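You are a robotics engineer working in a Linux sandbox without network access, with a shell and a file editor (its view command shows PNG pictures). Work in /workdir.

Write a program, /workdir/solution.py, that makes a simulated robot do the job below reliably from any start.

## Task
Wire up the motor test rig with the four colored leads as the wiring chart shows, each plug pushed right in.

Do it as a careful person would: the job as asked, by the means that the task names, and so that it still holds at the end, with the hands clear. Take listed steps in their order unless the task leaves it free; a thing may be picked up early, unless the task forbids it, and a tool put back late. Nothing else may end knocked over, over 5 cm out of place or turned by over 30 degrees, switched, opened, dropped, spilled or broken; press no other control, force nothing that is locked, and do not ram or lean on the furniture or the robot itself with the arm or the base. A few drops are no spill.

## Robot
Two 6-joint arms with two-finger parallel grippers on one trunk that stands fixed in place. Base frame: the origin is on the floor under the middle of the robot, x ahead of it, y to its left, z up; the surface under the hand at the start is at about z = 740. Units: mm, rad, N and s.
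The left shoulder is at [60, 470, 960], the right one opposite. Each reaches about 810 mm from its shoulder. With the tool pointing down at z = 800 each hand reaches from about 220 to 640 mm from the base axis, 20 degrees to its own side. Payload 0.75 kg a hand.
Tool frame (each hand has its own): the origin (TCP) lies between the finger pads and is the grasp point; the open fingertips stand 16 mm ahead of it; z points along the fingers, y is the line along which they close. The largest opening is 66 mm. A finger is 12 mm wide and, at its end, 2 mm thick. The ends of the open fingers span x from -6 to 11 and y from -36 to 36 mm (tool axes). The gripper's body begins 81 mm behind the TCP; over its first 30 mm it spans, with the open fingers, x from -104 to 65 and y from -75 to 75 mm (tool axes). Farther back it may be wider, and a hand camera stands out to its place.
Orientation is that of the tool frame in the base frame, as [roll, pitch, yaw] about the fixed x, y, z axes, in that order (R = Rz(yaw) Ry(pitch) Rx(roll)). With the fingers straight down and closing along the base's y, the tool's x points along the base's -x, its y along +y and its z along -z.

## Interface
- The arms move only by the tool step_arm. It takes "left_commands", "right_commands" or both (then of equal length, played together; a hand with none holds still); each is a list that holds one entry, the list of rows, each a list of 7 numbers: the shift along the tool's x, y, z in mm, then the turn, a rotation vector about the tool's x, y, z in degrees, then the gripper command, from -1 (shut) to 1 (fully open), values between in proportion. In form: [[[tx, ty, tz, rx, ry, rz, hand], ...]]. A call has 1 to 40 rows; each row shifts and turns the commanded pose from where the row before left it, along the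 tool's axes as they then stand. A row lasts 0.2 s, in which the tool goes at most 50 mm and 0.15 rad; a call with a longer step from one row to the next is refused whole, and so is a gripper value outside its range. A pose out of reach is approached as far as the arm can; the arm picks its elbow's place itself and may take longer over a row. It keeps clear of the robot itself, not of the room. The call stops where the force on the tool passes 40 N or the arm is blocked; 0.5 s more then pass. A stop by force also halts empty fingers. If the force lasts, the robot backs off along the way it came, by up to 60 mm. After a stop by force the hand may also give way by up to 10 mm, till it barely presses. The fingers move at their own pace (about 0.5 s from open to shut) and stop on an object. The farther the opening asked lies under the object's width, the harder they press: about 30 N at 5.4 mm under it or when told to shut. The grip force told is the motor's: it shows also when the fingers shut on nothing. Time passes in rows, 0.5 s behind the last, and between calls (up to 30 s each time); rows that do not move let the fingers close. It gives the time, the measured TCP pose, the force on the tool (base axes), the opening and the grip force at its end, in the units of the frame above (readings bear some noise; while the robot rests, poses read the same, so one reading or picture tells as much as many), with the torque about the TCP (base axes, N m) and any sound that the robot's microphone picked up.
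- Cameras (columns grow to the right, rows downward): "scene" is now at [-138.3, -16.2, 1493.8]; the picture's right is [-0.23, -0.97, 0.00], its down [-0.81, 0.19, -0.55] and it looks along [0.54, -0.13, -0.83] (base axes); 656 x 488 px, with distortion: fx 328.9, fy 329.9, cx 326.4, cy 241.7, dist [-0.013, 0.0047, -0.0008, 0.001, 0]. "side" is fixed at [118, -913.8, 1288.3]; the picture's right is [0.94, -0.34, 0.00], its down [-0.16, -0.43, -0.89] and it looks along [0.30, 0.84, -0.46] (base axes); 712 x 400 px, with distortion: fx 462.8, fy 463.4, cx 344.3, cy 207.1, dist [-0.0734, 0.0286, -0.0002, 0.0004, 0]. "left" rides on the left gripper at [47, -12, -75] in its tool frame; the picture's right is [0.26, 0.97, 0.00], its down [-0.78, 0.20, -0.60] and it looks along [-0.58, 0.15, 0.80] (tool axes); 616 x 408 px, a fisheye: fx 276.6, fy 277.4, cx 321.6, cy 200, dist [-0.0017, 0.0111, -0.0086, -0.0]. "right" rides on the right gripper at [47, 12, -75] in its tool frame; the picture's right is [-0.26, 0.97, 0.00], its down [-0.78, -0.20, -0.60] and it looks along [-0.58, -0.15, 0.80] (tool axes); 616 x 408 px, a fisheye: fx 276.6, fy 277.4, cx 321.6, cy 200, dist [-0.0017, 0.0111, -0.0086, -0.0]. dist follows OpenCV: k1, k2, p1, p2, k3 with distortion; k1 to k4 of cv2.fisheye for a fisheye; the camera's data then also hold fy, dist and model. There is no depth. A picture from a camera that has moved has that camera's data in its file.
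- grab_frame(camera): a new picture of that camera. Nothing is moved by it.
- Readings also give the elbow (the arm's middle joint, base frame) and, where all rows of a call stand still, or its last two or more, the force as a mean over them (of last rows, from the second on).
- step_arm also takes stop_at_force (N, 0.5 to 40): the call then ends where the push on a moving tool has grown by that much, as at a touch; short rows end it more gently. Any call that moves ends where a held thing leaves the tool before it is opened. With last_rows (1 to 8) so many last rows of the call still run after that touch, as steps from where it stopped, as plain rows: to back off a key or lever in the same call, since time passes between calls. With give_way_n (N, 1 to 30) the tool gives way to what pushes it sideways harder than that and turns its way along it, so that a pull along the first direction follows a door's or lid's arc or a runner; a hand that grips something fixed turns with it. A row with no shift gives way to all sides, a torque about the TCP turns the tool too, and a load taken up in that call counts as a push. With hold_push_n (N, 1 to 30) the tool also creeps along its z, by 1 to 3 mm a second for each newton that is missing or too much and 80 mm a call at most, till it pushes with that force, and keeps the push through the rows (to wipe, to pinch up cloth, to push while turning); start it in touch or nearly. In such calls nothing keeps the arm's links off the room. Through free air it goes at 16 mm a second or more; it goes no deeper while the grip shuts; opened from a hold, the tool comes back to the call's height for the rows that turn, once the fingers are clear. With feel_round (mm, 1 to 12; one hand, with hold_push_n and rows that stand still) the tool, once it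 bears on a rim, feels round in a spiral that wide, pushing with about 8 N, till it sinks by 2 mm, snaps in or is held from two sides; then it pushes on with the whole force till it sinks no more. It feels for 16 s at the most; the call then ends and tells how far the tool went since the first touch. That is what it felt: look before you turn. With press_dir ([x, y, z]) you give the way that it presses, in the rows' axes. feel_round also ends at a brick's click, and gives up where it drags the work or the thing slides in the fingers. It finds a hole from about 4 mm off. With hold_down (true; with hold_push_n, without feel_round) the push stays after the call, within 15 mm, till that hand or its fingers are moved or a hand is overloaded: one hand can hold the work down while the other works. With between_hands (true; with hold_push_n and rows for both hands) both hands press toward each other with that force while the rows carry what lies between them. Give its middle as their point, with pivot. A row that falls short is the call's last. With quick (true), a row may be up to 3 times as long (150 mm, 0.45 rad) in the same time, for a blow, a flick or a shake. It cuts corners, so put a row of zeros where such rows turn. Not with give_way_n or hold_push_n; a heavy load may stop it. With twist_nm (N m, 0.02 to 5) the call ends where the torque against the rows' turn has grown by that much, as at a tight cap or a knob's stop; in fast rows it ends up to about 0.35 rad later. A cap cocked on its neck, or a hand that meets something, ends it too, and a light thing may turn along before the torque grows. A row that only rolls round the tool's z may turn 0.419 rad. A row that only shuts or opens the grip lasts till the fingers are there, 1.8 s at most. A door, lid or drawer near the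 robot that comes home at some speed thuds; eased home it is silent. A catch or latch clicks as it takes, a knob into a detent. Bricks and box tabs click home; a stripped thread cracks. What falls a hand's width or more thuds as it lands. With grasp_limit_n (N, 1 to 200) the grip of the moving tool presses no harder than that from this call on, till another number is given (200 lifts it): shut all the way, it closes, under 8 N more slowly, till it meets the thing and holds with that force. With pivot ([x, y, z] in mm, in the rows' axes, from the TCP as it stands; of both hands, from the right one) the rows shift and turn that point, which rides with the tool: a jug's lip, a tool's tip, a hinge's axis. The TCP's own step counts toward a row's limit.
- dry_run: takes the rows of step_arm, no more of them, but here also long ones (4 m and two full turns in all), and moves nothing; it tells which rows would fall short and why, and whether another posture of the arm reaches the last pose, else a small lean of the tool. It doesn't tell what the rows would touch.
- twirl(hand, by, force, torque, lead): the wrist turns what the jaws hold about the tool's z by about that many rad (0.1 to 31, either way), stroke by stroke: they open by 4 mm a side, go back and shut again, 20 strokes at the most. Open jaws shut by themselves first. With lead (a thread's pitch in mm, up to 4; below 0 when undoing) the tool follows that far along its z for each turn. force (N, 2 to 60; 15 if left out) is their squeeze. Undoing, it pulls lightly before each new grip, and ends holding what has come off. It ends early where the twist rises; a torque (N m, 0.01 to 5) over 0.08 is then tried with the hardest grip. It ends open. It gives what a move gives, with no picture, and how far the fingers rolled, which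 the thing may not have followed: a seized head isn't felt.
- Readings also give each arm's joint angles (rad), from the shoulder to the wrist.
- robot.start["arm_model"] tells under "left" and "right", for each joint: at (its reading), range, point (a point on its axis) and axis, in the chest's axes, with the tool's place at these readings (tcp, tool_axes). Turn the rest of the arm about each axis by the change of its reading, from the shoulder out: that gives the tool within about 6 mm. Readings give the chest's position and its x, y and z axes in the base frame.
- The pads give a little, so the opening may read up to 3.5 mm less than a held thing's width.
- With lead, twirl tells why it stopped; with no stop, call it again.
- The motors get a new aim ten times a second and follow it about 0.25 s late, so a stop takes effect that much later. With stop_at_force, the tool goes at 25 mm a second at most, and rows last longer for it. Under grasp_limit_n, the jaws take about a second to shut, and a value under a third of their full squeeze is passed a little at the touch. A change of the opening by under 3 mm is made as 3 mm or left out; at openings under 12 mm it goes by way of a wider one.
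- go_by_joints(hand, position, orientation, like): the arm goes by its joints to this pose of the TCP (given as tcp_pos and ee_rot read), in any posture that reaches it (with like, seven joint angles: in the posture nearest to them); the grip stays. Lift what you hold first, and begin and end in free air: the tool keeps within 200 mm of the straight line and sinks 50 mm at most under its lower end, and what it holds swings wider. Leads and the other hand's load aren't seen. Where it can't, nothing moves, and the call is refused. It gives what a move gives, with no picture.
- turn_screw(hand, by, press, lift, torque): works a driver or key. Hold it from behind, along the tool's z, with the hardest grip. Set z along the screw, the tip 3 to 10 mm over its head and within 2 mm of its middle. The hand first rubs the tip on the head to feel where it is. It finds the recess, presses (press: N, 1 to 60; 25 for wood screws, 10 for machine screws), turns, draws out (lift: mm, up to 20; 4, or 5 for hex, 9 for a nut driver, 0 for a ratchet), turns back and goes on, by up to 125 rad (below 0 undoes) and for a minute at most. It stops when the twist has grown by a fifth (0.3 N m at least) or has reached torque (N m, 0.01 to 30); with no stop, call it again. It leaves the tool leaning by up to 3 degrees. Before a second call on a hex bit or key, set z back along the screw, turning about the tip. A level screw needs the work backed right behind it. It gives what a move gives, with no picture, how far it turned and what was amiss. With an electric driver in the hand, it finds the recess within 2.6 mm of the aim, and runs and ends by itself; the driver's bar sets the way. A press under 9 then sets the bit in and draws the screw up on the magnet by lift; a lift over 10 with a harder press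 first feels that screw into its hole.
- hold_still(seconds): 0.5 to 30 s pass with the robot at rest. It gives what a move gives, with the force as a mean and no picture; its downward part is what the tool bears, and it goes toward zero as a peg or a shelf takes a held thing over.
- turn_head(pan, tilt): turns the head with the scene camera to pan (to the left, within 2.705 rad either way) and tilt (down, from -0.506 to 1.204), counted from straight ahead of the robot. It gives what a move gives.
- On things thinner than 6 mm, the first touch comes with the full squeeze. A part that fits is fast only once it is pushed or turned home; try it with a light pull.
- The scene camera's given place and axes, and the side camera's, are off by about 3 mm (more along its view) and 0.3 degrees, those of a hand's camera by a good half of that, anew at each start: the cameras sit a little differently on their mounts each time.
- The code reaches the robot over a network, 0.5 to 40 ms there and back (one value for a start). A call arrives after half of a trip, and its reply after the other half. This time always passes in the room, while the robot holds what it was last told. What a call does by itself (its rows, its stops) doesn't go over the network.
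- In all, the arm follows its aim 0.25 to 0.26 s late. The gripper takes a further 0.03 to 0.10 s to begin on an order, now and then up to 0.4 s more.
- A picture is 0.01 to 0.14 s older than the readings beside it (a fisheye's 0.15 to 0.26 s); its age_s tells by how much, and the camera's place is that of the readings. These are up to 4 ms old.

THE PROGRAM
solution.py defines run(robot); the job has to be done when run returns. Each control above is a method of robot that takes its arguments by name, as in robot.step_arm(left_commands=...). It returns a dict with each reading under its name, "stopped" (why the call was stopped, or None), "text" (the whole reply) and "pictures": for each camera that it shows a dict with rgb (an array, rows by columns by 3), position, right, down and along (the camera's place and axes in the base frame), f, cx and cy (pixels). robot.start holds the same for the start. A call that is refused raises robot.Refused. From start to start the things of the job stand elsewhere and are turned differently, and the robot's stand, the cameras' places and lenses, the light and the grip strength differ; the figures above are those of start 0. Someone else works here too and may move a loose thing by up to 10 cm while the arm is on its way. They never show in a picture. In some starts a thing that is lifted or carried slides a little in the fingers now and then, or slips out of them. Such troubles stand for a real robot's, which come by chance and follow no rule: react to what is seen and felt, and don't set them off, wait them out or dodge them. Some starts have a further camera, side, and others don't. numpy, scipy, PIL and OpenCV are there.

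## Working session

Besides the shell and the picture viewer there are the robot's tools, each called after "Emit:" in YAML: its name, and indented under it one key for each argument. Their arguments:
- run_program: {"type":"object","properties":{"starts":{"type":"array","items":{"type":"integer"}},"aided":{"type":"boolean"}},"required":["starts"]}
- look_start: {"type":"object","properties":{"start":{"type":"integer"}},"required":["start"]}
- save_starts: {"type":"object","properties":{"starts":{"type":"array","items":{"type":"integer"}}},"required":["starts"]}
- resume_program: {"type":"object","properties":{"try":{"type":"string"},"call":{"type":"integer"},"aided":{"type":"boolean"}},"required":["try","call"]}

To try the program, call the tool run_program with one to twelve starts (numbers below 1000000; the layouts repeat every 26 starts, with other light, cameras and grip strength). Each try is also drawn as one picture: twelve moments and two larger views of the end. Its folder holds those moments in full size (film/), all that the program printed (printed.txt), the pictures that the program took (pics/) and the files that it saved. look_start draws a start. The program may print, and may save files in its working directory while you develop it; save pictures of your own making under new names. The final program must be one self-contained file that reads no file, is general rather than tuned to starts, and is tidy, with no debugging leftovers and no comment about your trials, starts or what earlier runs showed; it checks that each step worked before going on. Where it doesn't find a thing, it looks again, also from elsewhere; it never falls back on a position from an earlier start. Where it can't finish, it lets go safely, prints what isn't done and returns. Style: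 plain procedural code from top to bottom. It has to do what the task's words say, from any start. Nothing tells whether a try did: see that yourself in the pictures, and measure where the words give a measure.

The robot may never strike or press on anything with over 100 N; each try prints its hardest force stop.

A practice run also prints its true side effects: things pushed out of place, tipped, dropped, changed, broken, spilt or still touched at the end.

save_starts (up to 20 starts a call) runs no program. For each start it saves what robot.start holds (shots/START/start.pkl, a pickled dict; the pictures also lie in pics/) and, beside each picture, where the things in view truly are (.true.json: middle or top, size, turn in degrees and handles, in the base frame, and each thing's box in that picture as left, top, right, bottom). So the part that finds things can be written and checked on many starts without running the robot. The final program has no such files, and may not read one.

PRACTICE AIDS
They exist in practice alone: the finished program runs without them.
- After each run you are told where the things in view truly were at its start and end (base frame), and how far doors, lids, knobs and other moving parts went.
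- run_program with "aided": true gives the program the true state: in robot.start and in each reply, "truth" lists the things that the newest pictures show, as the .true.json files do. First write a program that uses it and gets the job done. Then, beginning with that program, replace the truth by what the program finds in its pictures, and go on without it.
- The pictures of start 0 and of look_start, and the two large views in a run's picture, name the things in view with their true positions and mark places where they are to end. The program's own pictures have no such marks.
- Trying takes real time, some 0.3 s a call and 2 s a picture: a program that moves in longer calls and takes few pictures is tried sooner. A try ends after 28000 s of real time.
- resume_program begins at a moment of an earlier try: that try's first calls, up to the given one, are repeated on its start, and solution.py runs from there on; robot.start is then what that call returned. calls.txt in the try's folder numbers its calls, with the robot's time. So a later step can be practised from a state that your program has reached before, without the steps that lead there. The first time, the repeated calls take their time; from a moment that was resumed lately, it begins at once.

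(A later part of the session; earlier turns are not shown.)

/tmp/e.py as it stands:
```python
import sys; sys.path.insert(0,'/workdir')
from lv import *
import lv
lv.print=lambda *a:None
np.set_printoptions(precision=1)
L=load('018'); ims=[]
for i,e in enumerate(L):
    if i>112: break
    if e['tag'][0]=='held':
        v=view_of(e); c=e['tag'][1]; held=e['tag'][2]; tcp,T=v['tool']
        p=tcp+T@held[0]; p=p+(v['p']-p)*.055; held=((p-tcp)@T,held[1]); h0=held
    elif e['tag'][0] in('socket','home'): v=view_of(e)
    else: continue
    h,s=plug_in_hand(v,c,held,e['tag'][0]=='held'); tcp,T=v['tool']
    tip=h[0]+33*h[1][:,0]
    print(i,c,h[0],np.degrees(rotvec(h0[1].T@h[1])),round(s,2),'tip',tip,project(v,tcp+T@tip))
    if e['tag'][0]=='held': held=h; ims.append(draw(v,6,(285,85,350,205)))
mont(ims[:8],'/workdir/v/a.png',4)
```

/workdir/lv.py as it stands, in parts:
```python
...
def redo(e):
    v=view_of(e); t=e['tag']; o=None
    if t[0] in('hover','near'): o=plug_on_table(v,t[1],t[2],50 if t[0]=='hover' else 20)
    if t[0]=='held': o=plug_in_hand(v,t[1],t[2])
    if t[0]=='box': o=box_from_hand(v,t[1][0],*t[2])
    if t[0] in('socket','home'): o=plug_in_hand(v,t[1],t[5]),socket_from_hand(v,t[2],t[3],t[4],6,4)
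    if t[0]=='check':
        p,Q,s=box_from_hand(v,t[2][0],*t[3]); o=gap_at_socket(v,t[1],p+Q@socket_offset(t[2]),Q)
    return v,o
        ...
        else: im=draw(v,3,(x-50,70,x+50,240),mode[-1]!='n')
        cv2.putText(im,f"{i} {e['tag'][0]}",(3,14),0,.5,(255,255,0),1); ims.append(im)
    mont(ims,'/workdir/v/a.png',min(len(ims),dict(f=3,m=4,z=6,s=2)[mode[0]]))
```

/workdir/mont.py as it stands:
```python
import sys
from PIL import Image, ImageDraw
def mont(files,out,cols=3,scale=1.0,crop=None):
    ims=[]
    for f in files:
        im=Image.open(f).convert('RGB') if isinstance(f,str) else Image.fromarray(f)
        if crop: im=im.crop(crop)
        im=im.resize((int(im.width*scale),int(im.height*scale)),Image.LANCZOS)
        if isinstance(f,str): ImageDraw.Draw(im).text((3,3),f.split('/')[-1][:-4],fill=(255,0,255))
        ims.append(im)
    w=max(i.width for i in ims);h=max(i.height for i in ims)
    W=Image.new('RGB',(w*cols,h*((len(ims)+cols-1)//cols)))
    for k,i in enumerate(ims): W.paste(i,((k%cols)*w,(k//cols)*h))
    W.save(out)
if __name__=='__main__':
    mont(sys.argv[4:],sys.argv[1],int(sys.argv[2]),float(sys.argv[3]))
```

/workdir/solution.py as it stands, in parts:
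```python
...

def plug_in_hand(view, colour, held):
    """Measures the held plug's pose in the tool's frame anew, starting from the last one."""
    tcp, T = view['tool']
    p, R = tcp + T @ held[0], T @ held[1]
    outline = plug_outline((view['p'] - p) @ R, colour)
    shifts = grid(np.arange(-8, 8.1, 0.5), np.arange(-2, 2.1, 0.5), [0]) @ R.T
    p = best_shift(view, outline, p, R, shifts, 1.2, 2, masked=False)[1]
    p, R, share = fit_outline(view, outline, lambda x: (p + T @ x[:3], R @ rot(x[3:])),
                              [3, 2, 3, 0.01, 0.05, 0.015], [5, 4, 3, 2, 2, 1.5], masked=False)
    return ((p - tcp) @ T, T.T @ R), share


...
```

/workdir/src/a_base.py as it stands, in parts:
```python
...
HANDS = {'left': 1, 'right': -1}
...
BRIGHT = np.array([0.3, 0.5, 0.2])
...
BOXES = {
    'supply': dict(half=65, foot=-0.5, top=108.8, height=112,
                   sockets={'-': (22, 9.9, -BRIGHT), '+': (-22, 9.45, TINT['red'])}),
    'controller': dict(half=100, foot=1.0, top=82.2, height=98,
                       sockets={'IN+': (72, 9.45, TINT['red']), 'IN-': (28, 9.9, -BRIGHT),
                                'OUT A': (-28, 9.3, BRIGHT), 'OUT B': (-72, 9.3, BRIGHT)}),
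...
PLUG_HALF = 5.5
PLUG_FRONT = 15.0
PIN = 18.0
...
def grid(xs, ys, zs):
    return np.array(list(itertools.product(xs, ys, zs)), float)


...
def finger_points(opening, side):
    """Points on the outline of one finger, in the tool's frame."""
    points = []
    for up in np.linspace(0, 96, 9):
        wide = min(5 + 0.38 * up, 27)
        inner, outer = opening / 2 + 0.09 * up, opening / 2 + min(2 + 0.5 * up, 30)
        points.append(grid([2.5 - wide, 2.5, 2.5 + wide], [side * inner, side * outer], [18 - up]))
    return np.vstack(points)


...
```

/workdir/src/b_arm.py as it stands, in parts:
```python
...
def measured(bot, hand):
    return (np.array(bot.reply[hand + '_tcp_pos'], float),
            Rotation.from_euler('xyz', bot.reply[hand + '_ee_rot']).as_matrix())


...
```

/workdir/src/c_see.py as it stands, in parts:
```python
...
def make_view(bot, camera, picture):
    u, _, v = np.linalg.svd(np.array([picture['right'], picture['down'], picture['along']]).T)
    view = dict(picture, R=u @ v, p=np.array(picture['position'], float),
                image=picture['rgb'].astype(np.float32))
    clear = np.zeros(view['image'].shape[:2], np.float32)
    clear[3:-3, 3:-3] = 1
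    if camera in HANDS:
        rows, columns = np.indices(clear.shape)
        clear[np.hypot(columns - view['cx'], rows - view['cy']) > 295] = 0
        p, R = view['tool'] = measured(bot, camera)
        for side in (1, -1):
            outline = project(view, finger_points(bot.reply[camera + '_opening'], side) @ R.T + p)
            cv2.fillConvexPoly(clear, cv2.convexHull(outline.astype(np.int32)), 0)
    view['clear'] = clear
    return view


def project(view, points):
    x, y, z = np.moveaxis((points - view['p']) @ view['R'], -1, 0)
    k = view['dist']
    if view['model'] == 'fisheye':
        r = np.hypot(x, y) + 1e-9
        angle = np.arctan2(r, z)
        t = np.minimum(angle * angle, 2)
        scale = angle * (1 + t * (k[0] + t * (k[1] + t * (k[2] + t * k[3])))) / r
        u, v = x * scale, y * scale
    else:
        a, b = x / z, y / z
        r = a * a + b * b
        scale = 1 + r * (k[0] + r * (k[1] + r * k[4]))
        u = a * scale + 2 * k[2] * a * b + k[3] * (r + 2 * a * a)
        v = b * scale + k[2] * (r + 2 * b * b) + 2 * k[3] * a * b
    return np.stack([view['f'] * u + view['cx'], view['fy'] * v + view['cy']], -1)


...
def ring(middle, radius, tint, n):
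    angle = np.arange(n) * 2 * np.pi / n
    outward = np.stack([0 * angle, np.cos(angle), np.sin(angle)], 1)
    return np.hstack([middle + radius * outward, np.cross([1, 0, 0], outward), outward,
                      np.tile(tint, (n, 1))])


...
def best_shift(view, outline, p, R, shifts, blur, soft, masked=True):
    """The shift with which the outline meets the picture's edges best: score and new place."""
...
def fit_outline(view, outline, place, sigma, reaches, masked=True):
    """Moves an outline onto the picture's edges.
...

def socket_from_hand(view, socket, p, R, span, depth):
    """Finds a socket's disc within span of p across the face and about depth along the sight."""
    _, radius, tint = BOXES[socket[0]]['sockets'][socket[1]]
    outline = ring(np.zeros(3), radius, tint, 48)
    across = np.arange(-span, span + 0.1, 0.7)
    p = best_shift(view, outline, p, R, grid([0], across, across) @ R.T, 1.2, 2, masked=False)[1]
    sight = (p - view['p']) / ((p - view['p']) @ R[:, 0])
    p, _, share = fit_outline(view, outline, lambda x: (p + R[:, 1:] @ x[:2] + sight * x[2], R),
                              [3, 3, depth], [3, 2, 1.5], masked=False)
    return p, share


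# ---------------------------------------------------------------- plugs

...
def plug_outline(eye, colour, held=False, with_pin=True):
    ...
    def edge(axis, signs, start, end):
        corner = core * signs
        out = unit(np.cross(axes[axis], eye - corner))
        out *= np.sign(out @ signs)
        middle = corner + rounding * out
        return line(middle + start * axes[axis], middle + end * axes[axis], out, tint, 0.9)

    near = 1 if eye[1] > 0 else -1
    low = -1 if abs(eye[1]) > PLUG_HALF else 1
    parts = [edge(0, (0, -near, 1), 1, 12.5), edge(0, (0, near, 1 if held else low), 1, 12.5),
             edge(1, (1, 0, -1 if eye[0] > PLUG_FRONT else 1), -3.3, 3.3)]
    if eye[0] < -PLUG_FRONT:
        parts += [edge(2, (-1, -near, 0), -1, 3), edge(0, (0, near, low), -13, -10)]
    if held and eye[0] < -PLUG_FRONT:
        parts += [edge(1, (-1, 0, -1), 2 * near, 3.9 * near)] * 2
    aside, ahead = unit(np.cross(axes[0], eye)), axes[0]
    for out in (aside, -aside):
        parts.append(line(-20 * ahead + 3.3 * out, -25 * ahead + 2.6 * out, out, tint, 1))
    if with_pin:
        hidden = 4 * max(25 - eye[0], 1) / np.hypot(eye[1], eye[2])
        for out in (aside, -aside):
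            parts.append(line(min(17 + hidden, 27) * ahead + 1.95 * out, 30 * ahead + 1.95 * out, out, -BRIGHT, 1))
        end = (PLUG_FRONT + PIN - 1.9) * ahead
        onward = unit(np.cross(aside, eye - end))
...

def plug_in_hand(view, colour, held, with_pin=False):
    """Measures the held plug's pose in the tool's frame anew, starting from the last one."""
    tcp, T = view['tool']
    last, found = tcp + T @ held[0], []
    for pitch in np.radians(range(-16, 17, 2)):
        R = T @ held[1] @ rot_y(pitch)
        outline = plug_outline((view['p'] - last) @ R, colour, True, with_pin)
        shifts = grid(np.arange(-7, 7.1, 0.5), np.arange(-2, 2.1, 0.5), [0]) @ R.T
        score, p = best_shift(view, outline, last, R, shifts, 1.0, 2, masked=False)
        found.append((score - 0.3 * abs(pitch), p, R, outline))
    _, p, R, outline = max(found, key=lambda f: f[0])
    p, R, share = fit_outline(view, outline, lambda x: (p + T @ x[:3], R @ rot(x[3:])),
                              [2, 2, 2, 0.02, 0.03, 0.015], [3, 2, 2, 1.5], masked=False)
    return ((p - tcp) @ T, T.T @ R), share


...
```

View /workdir/v/a.png

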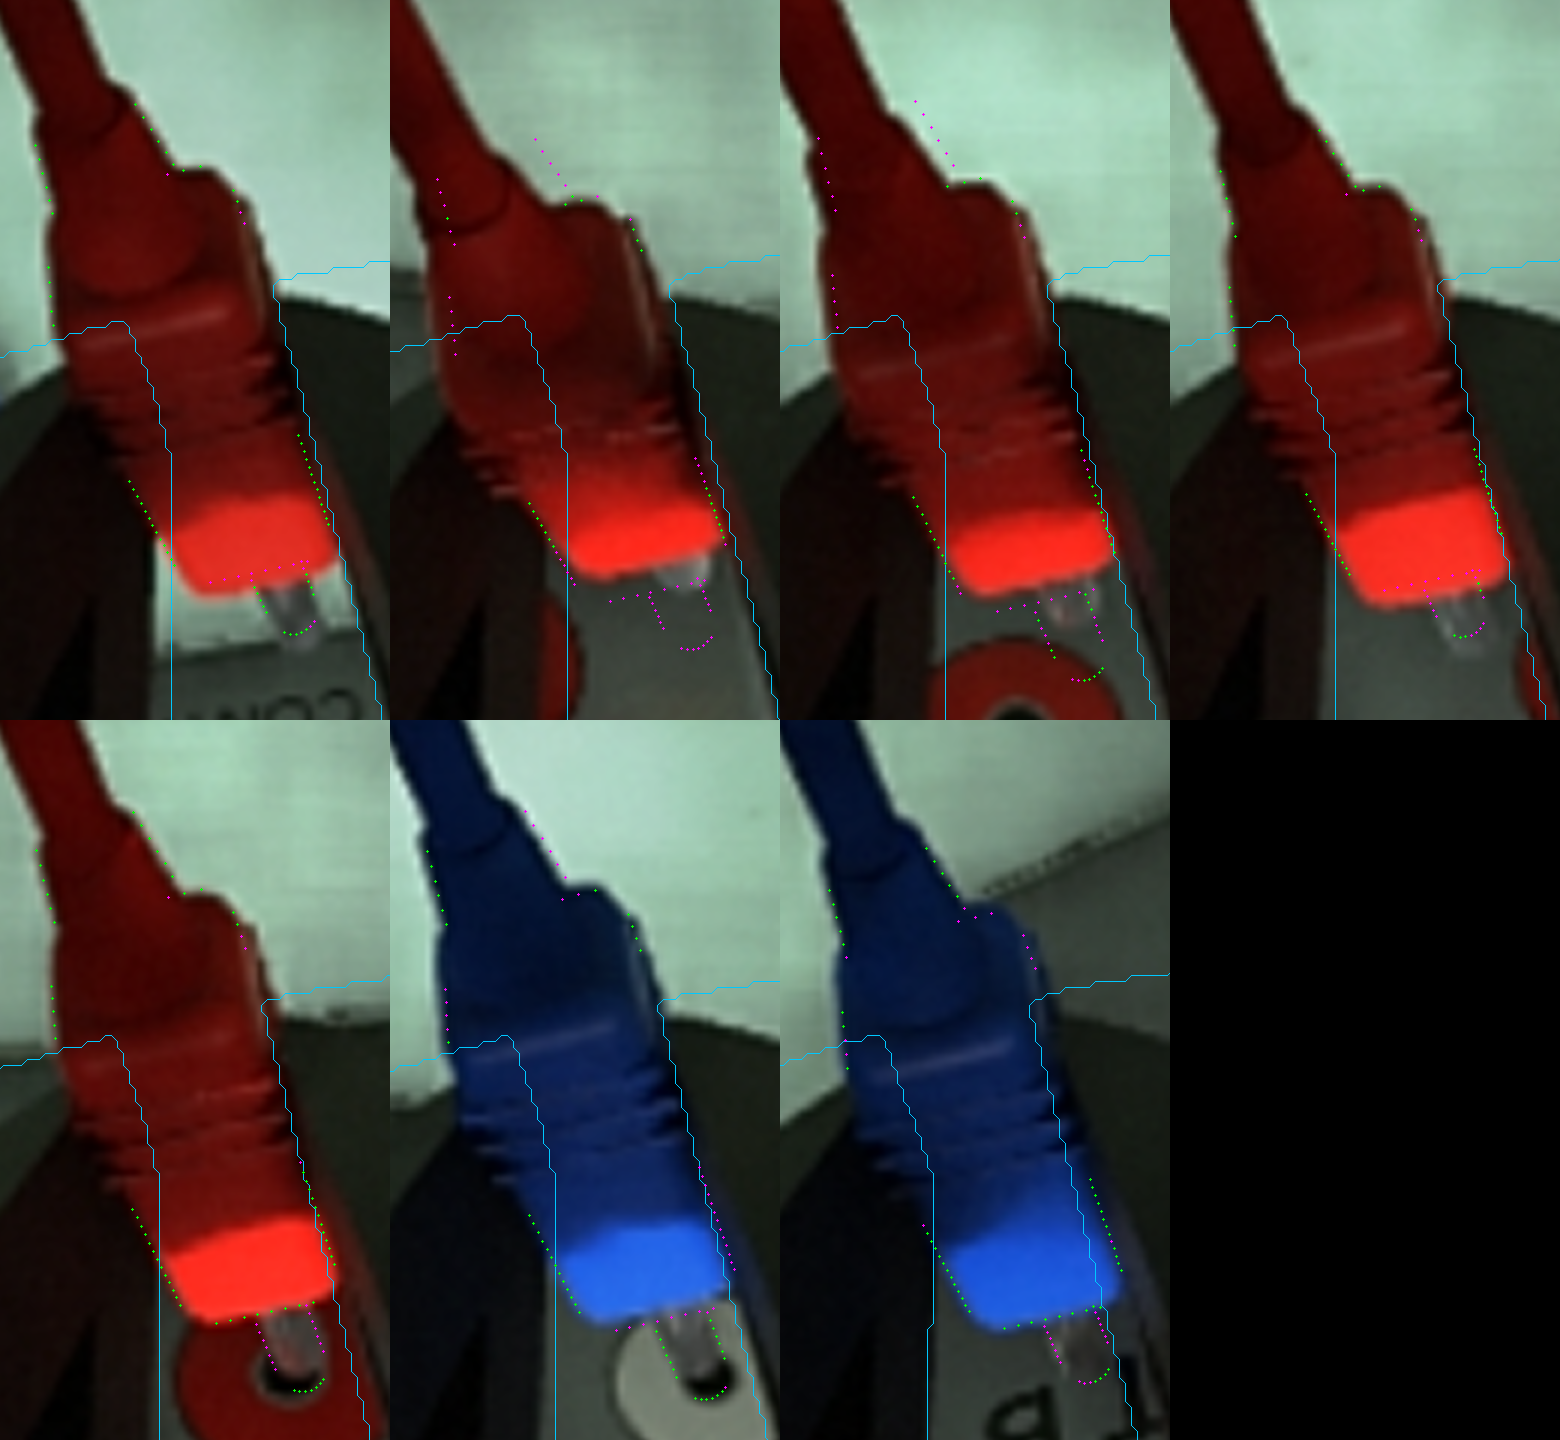

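```bash
cd /workdir && python - <<'E'
s=open('src/c_see.py').read()
s=s.replace("""    if held and eye[0] < -PLUG_FRONT:
        parts += [edge(1, (-1, 0, -1), 2 * near, 3.9 * near)] * 2
""","""    if held:
        parts += [parts[2], edge(1, (-1, 0, -1), 2.5 * near, 3.9 * near)] * 2
""")
s=s.replace("[2, 2, 2, 0.02, 0.03, 0.015], [3, 2, 2, 1.5], masked=False)","[2, 2, 2, 0.02, 0.06, 0.015], [9, 7, 5, 4, 3, 2], masked=False)")
s=s.replace("np.radians(range(-16, 17, 2))","np.radians(range(-16, 17, 4))").replace("score - 0.3 * abs(pitch)","score - 0.1 * abs(pitch)")
open('src/c_see.py','w').write(s)
E
sed -i "s/h,s=plug_in_hand(v,c,held,e\['tag'\]\[0\]=='held')/h,s=plug_in_hand(v,c,held)/; s/^    print(i,c/    if i not in range(47,53) and i not in range(70,84): print(i,c/" /tmp/e.py
sed -i "s/if e\['tag'\]\[0\]=='held': held=h; ims.append(draw(v,6,(285,85,350,205)))/if e['tag'][0]=='held':\n        held=h; E=plug_outline((v['p']-tcp-T@h[0])@T@h[1],c,True)[-7:]; v['dbg'].append(dict(u=project(v,E[:,:3]@(T@h[1]).T+tcp+T@h[0]),w0=[0]*7,r=[0]*7)); ims.append(draw(v,6,(285,85,350,205)))/" /tmp/e.py; python /tmp/e.py
```

```text
6 red [ 2.2 -1.3 16. ] [0.3 0.3 0.1] 0.93 tip [-27.4  -1.4  30.7] [335.7 192.6]
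8 red [ 1.6 -1.  16.9] [ 0.4 -0.6  0.4] 0.93 tip [-28.2  -0.8  31.2] [336.1 193.1]
9 red [ 1.4 -0.8 16.8] [ 0.4 -0.4  0.4] 0.93 tip [-28.3  -0.7  31.1] [336.1 193. ]
10 red [ 1.3 -0.8 16.6] [ 0.5 -0.6  0.5] 0.93 tip [-28.5  -0.6  30.9] [336.2 193.1]
11 red [ 1.5 -0.8 16.5] [ 0.2 -0.2  0.7] 0.93 tip [-28.2  -0.5  30.9] [336.3 192.7]
19 red [ 1.6 -2.3 16.4] [-0.   3.4  1.2] 0.87 tip [-25.3  -1.7  35.6] [334.3 183. ]
21 red [ 1.2 -0.9 16.9] [0.1 3.1 1.7] 0.93 tip [-25.8  -0.1  35.9] [335.  182.9]
22 red [ 1.9 -1.  16.5] [0.2 3.4 1.6] 0.95 tip [-25.   -0.2  35.7] [335.  182.8]
23 red [ 1.5 -1.1 16.6] [0.2 3.5 1.6] 0.95 tip [-25.3  -0.3  35.9] [334.9 182.7]
31 red [ 1.6 -1.5 16.5] [-0.   2.3  1.1] 0.96 tip [-27.3  -1.2  32.4] [335.  190.1]
33 red [ 1.4 -1.2 16.1] [-0.   2.2  1.6] 0.93 tip [-27.6  -0.6  31.9] [335.8 190. ]
34 red [ 1.1 -1.1 16.5] [-0.   2.2  1.6] 0.96 tip [-27.8  -0.5  32.3] [335.7 190. ]
35 red [ 1.7 -1.  16.5] [0.  2.1 1.5] 0.96 tip [-27.3  -0.4  32.3] [335.8 190. ]
43 red [ 0.6 -0.9 16.9] [ 0.2  0.6 -0. ] 0.95 tip [-28.8  -1.1  31.8] [335.8 193.4]
45 red [ 0.3 -0.7 17.7] [0.4 0.1 0.4] 0.93 tip [-29.3  -0.6  32.4] [336.4 193.5]
46 red [-0.1 -0.7 17.6] [0.4 0.  0.3] 0.93 tip [-29.7  -0.7  32.2] [336.3 193.6]
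53 red [ 0.  -0.5 17.2] [ 0.1 -3.9  0.8] 0.93 tip [-30.5  -0.3  29.8] [337.5 198.2]
54 red [ 0.2 -0.6 17. ] [ 0.3 -4.6  0.3] 0.92 tip [-30.4  -0.6  29.2] [337.2 199. ]
55 red [ 0.2 -0.6 16.8] [ 0.2 -4.5  0.7] 0.93 tip [-30.5  -0.4  29. ] [337.8 199. ]
66 red [ 1.4 -0.7 16.4] [ 0.4 -0.6 -0.2] 0.93 tip [-28.3  -0.8  30.8] [335.6 193.6]
68 red [ 1.3 -0.5 16.6] [ 0.6 -1.   0.2] 0.93 tip [-28.5  -0.4  30.8] [336.1 193.7]
69 red [ 1.1 -0.4 16.8] [ 0.6 -0.7  0.2] 0.91 tip [-28.6  -0.3  31.2] [336.1 193.5]
84 red [ 1.4 -0.8 16.3] [ 0.5 -1.6  0.2] 0.93 tip [-28.6  -0.7  30.2] [336.3 194.4]
85 red [ 1.4 -0.9 16.3] [ 0.5 -2.4 -0.2] 0.91 tip [-28.8  -1.1  29.7] [336.  195.4]
93 blue [ 1.7 -1.1 16.2] [ 0.1 -0.5  0.2] 0.89 tip [-27.9  -0.9  30.7] [336.1 193.3]
95 blue [ 1.1 -0.8 17.8] [ 0.3 -1.3  0.2] 0.91 tip [-28.8  -0.7  31.8] [336.2 193.9]
96 blue [ 1.2 -0.6 17. ] [ 0.2 -1.9  0.5] 0.88 tip [-28.9  -0.3  30.7] [336.5 194.3]
97 blue [ 1.6 -0.7 16.7] [ 0.2 -2.   0.5] 0.85 tip [-28.5  -0.4  30.4] [336.4 194.3]
98 blue [ 1.5 -0.8 16.9] [ 0.3 -2.3  0.2] 0.92 tip [-28.6  -0.7  30.3] [336.2 194.8]
104 blue [ 0.3 -0.2 17. ] [ 0.1 -0.5  0.1] 0.89 tip [-29.5  -0.1  31.2] [336.3 194.6]
106 blue [ 0.1 -1.  17.9] [ 0.2 -1.   0.1] 0.93 tip [-29.8  -0.9  31.8] [336.5 194.9]
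107 blue [ 0.2 -0.8 18. ] [ 0.3 -1.1  0.2] 0.93 tip [-29.7  -0.7  31.9] [336.6 194.9]
108 blue [ 0.3 -1.1 18.1] [ 0.3 -1.1  0.2] 0.93 tip [-29.6  -1.   32. ] [336.6 195. ]
109 blue [ 0.2 -1.1 17.9] [ 0.3 -1.1  0.2] 0.97 tip [-29.7  -1.   31.8] [336.5 195. ]
110 blue [ 0.1 -0.9 18. ] [ 0.3 -1.4  0.2] 0.93 tip [-30.   -0.8  31.7] [336.5 195.3]
111 blue [ 0.6 -1.  16.8] [ 0.1 -0.7  0.7] 0.87 tip [-29.2  -0.6  30.9] [337.  194.9]
```

View /workdir/v/a.png

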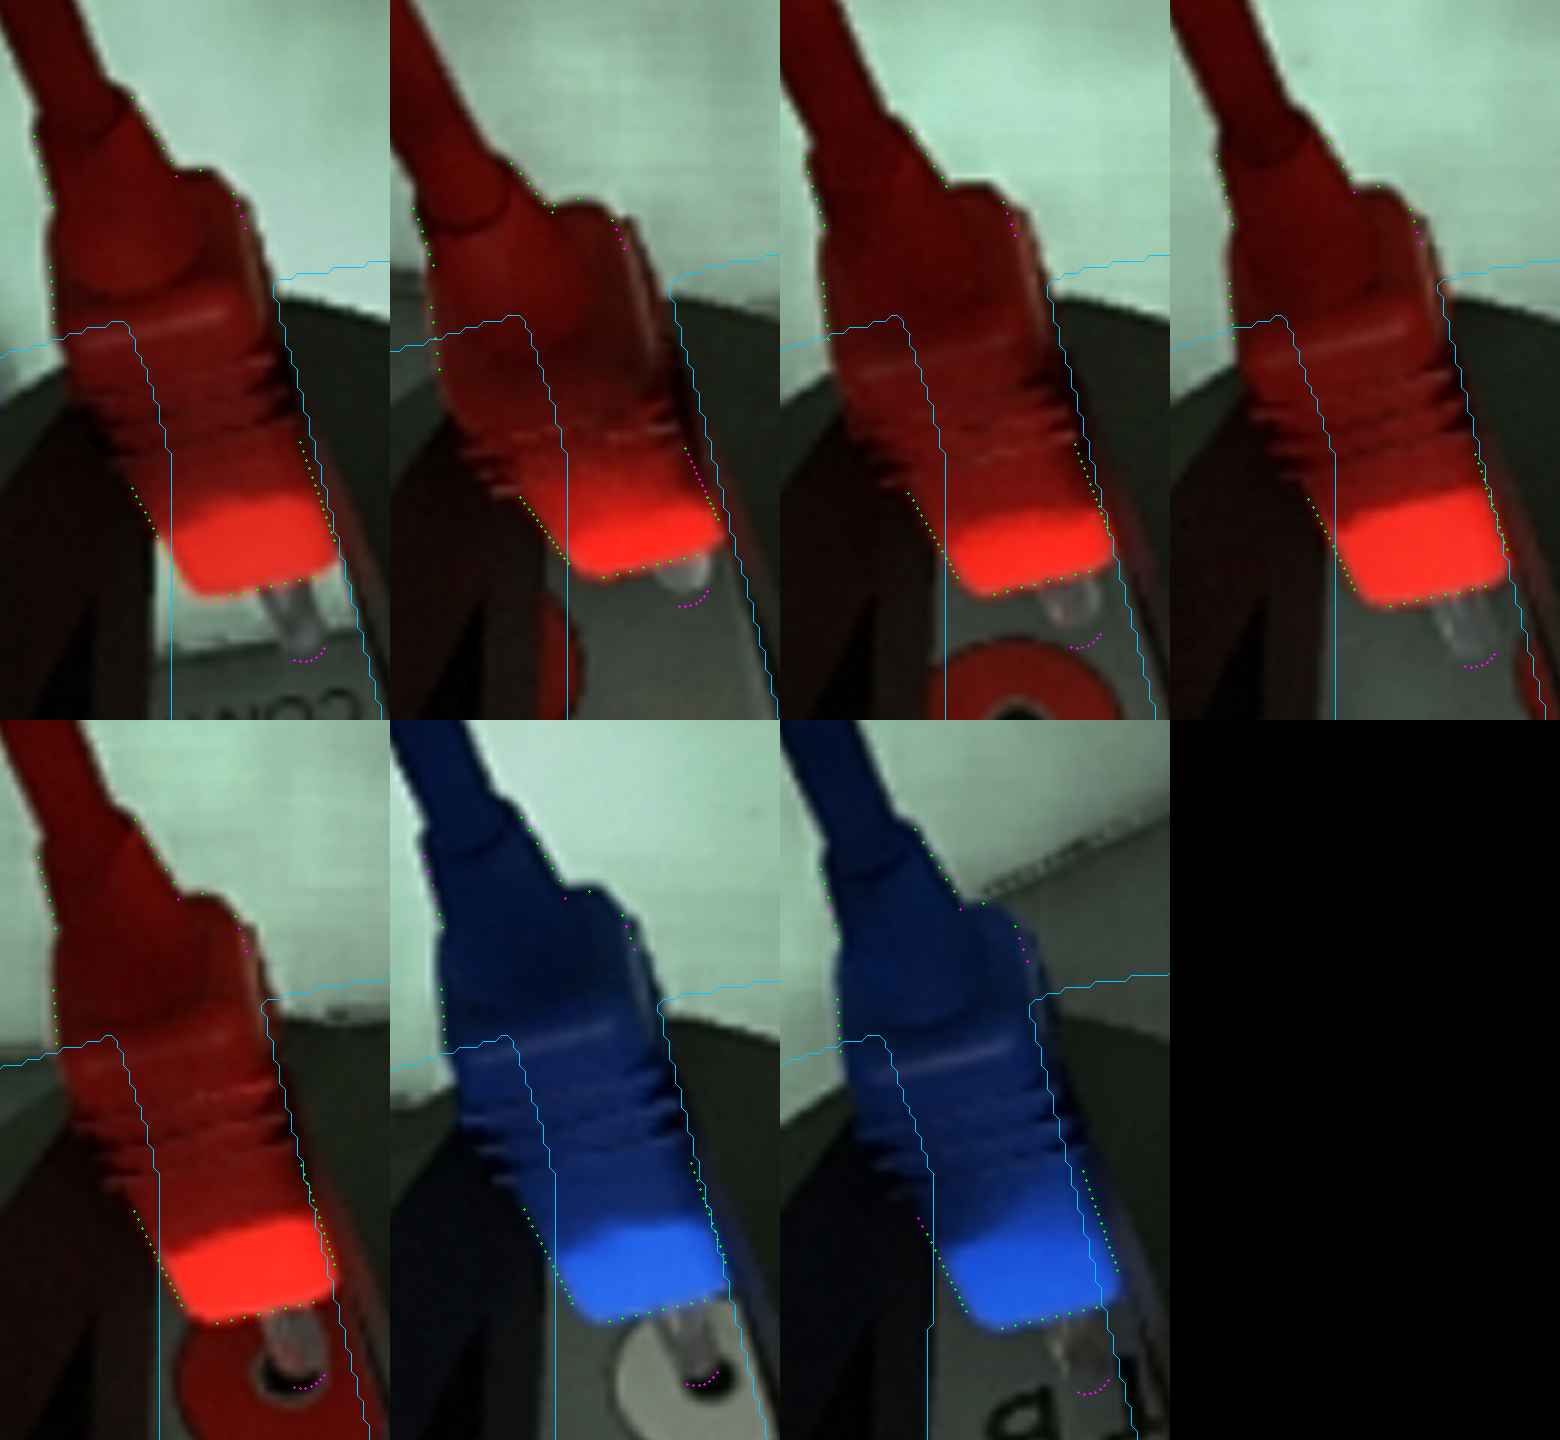

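```bash
cd /workdir && python - <<'E'
s=open('src/c_see.py').read()
s=s.replace("def plug_in_hand(view, colour, held, with_pin=False):","def plug_in_hand(view, colour, held):").replace("colour, True, with_pin)","colour, held=True, with_pin=False)")
open('src/c_see.py','w').write(s)
s=open('lv.py').read()
s=s.replace("o=plug_in_hand(v,t[1],t[5]),socket_from_hand(v,t[2],t[3],t[4],6,4)","o=plug_in_hand(v,t[1],t[5]),socket_from_hand(v,t[2],t[3],t[4],3,.5)")
open('lv.py','w').write(s)
E
python lv.py 018 22,23,34,35,54,55,70,85,96,97,109,110 z >/dev/null
```

```text
(no output)
```

View /workdir/v/a.png

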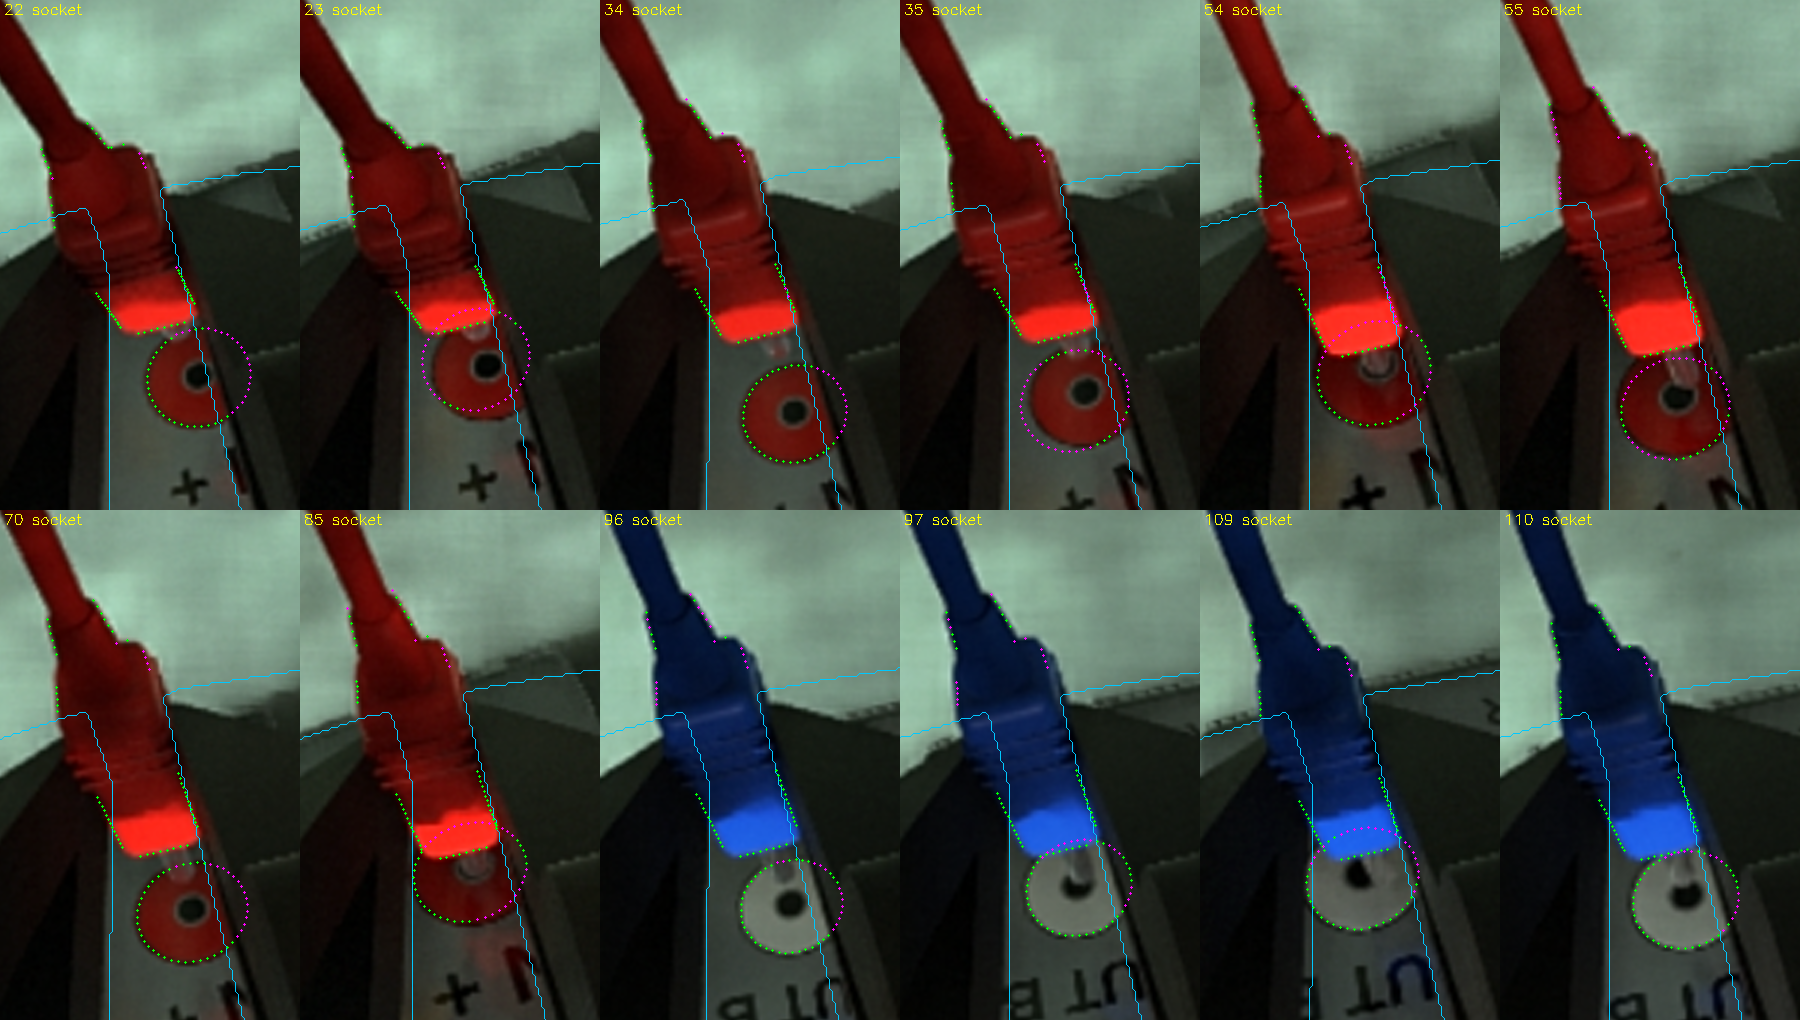

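```bash
cd /workdir && python - <<'E'
s=open('src/c_see.py').read()
a=s.index('    clear = np.zeros(view'); b=s.index('def project')
s=s[:a]+'''    view['clear'] = np.pad(np.ones(np.array(view['image'].shape[:2]) - 6, np.float32), 3)
    if camera in HANDS:
        rows, columns = np.indices(view['clear'].shape)
        view['clear'][np.hypot(columns - view['cx'], rows - view['cy']) > 295] = 0
        view['tool'] = measured(bot, camera)
        for side in (1, -1):
            hide(view, finger_points(bot.reply[camera + '_opening'], side))
    return view


def hide(view, points):
    """Leaves out of a hand camera's picture what a thing hides; its points are in the tool's frame."""
    p, R = view['tool']
    outline = cv2.convexHull(np.round(project(view, points @ R.T + p)).astype(np.int32))
    cv2.fillConvexPoly(view['clear'], outline, 0)


'''+s[b:]
a=s.index('def socket_from_hand'); b=s.index('# ---------------------------------------------------------------- plugs')
s=s[:a]+'''def socket_from_hand(view, socket, p, R, held, span, depth):
    """Finds a socket beyond the held plug, within span across the face and depth along the sight."""
    for xs, half in (((-PLUG_FRONT, PLUG_FRONT), PLUG_HALF), ((PLUG_FRONT, PLUG_FRONT + PIN - 1), 1.9)):
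        hide(view, held[0] + grid(xs, (-half, half), (-half, half)) @ held[1].T)
    _, radius, tint = BOXES[socket[0]]['sockets'][socket[1]]
    outline = np.vstack([ring(np.zeros(3), radius, tint, 48), ring(np.zeros(3), 2.2, -BRIGHT, 20)])
    across = np.arange(-span, span + 0.1, 0.5)
    p = best_shift(view, outline, p, R, grid([0], across, across) @ R.T, 1.0, 4, masked=False)[1]
    sight = (p - view['p']) / ((p - view['p']) @ R[:, 0])
    p, _, share = fit_outline(view, outline, lambda x: (p + R[:, 1:] @ x[:2] + sight * x[2], R),
                              [3, 3, depth], [5, 4, 3, 2, 1.5])
    return p, share


'''+s[b:]
open('src/c_see.py','w').write(s)
s=open('src/a_base.py').read()
s=s.replace('''        wide = min(5 + 0.38 * up, 27)
        inner, outer = opening / 2 + 0.09 * up, opening / 2 + min(2 + 0.5 * up, 30)
        points.append(grid([2.5 - wide, 2.5, 2.5 + wide], [side * inner, side * outer], [18 - up]))
''','''        wide = min(5 + 0.38 * up, 27)
        inner, outer = opening / 2 + 0.11 * up, opening / 2 + min(2 + 0.5 * up, 30)
        points += [grid([2.5 - wide, 2.5, 2.5 + wide], [side * inner], [17 - up]),
                   grid([2.5 - 0.7 * wide, 2.5, 2.5 + 0.7 * wide], [side * outer], [17 - up])]
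''')
open('src/a_base.py','w').write(s)
s=open('lv.py').read()
s=s.replace("o=plug_in_hand(v,t[1],t[5]),socket_from_hand(v,t[2],t[3],t[4],3,.5)","h=plug_in_hand(v,t[1],t[5]); o=h,socket_from_hand(v,t[2],t[3],t[4],h[0],6,3)")
s=s.replace("        cv2.putText(im,f\"{i} {e['tag'][0]}\"","        sh=' %.2f %.2f'%(o[0][1],o[1][1]) if e['tag'][0] in('socket','home') else ' %.2f'%o[-1] if e['tag'][0] in('held','box','check') else ''\n        cv2.putText(im,f\"{i} {e['tag'][0]}\"+sh")
open('lv.py','w').write(s)
E
python lv.py 018 22,23,34,35,54,55,70,85,96,97,109,110 z >/dev/null; cp v/a.png v/b.png; python lv.py 018 5,7,12 f > /dev/null
```

```text
(no output)
```

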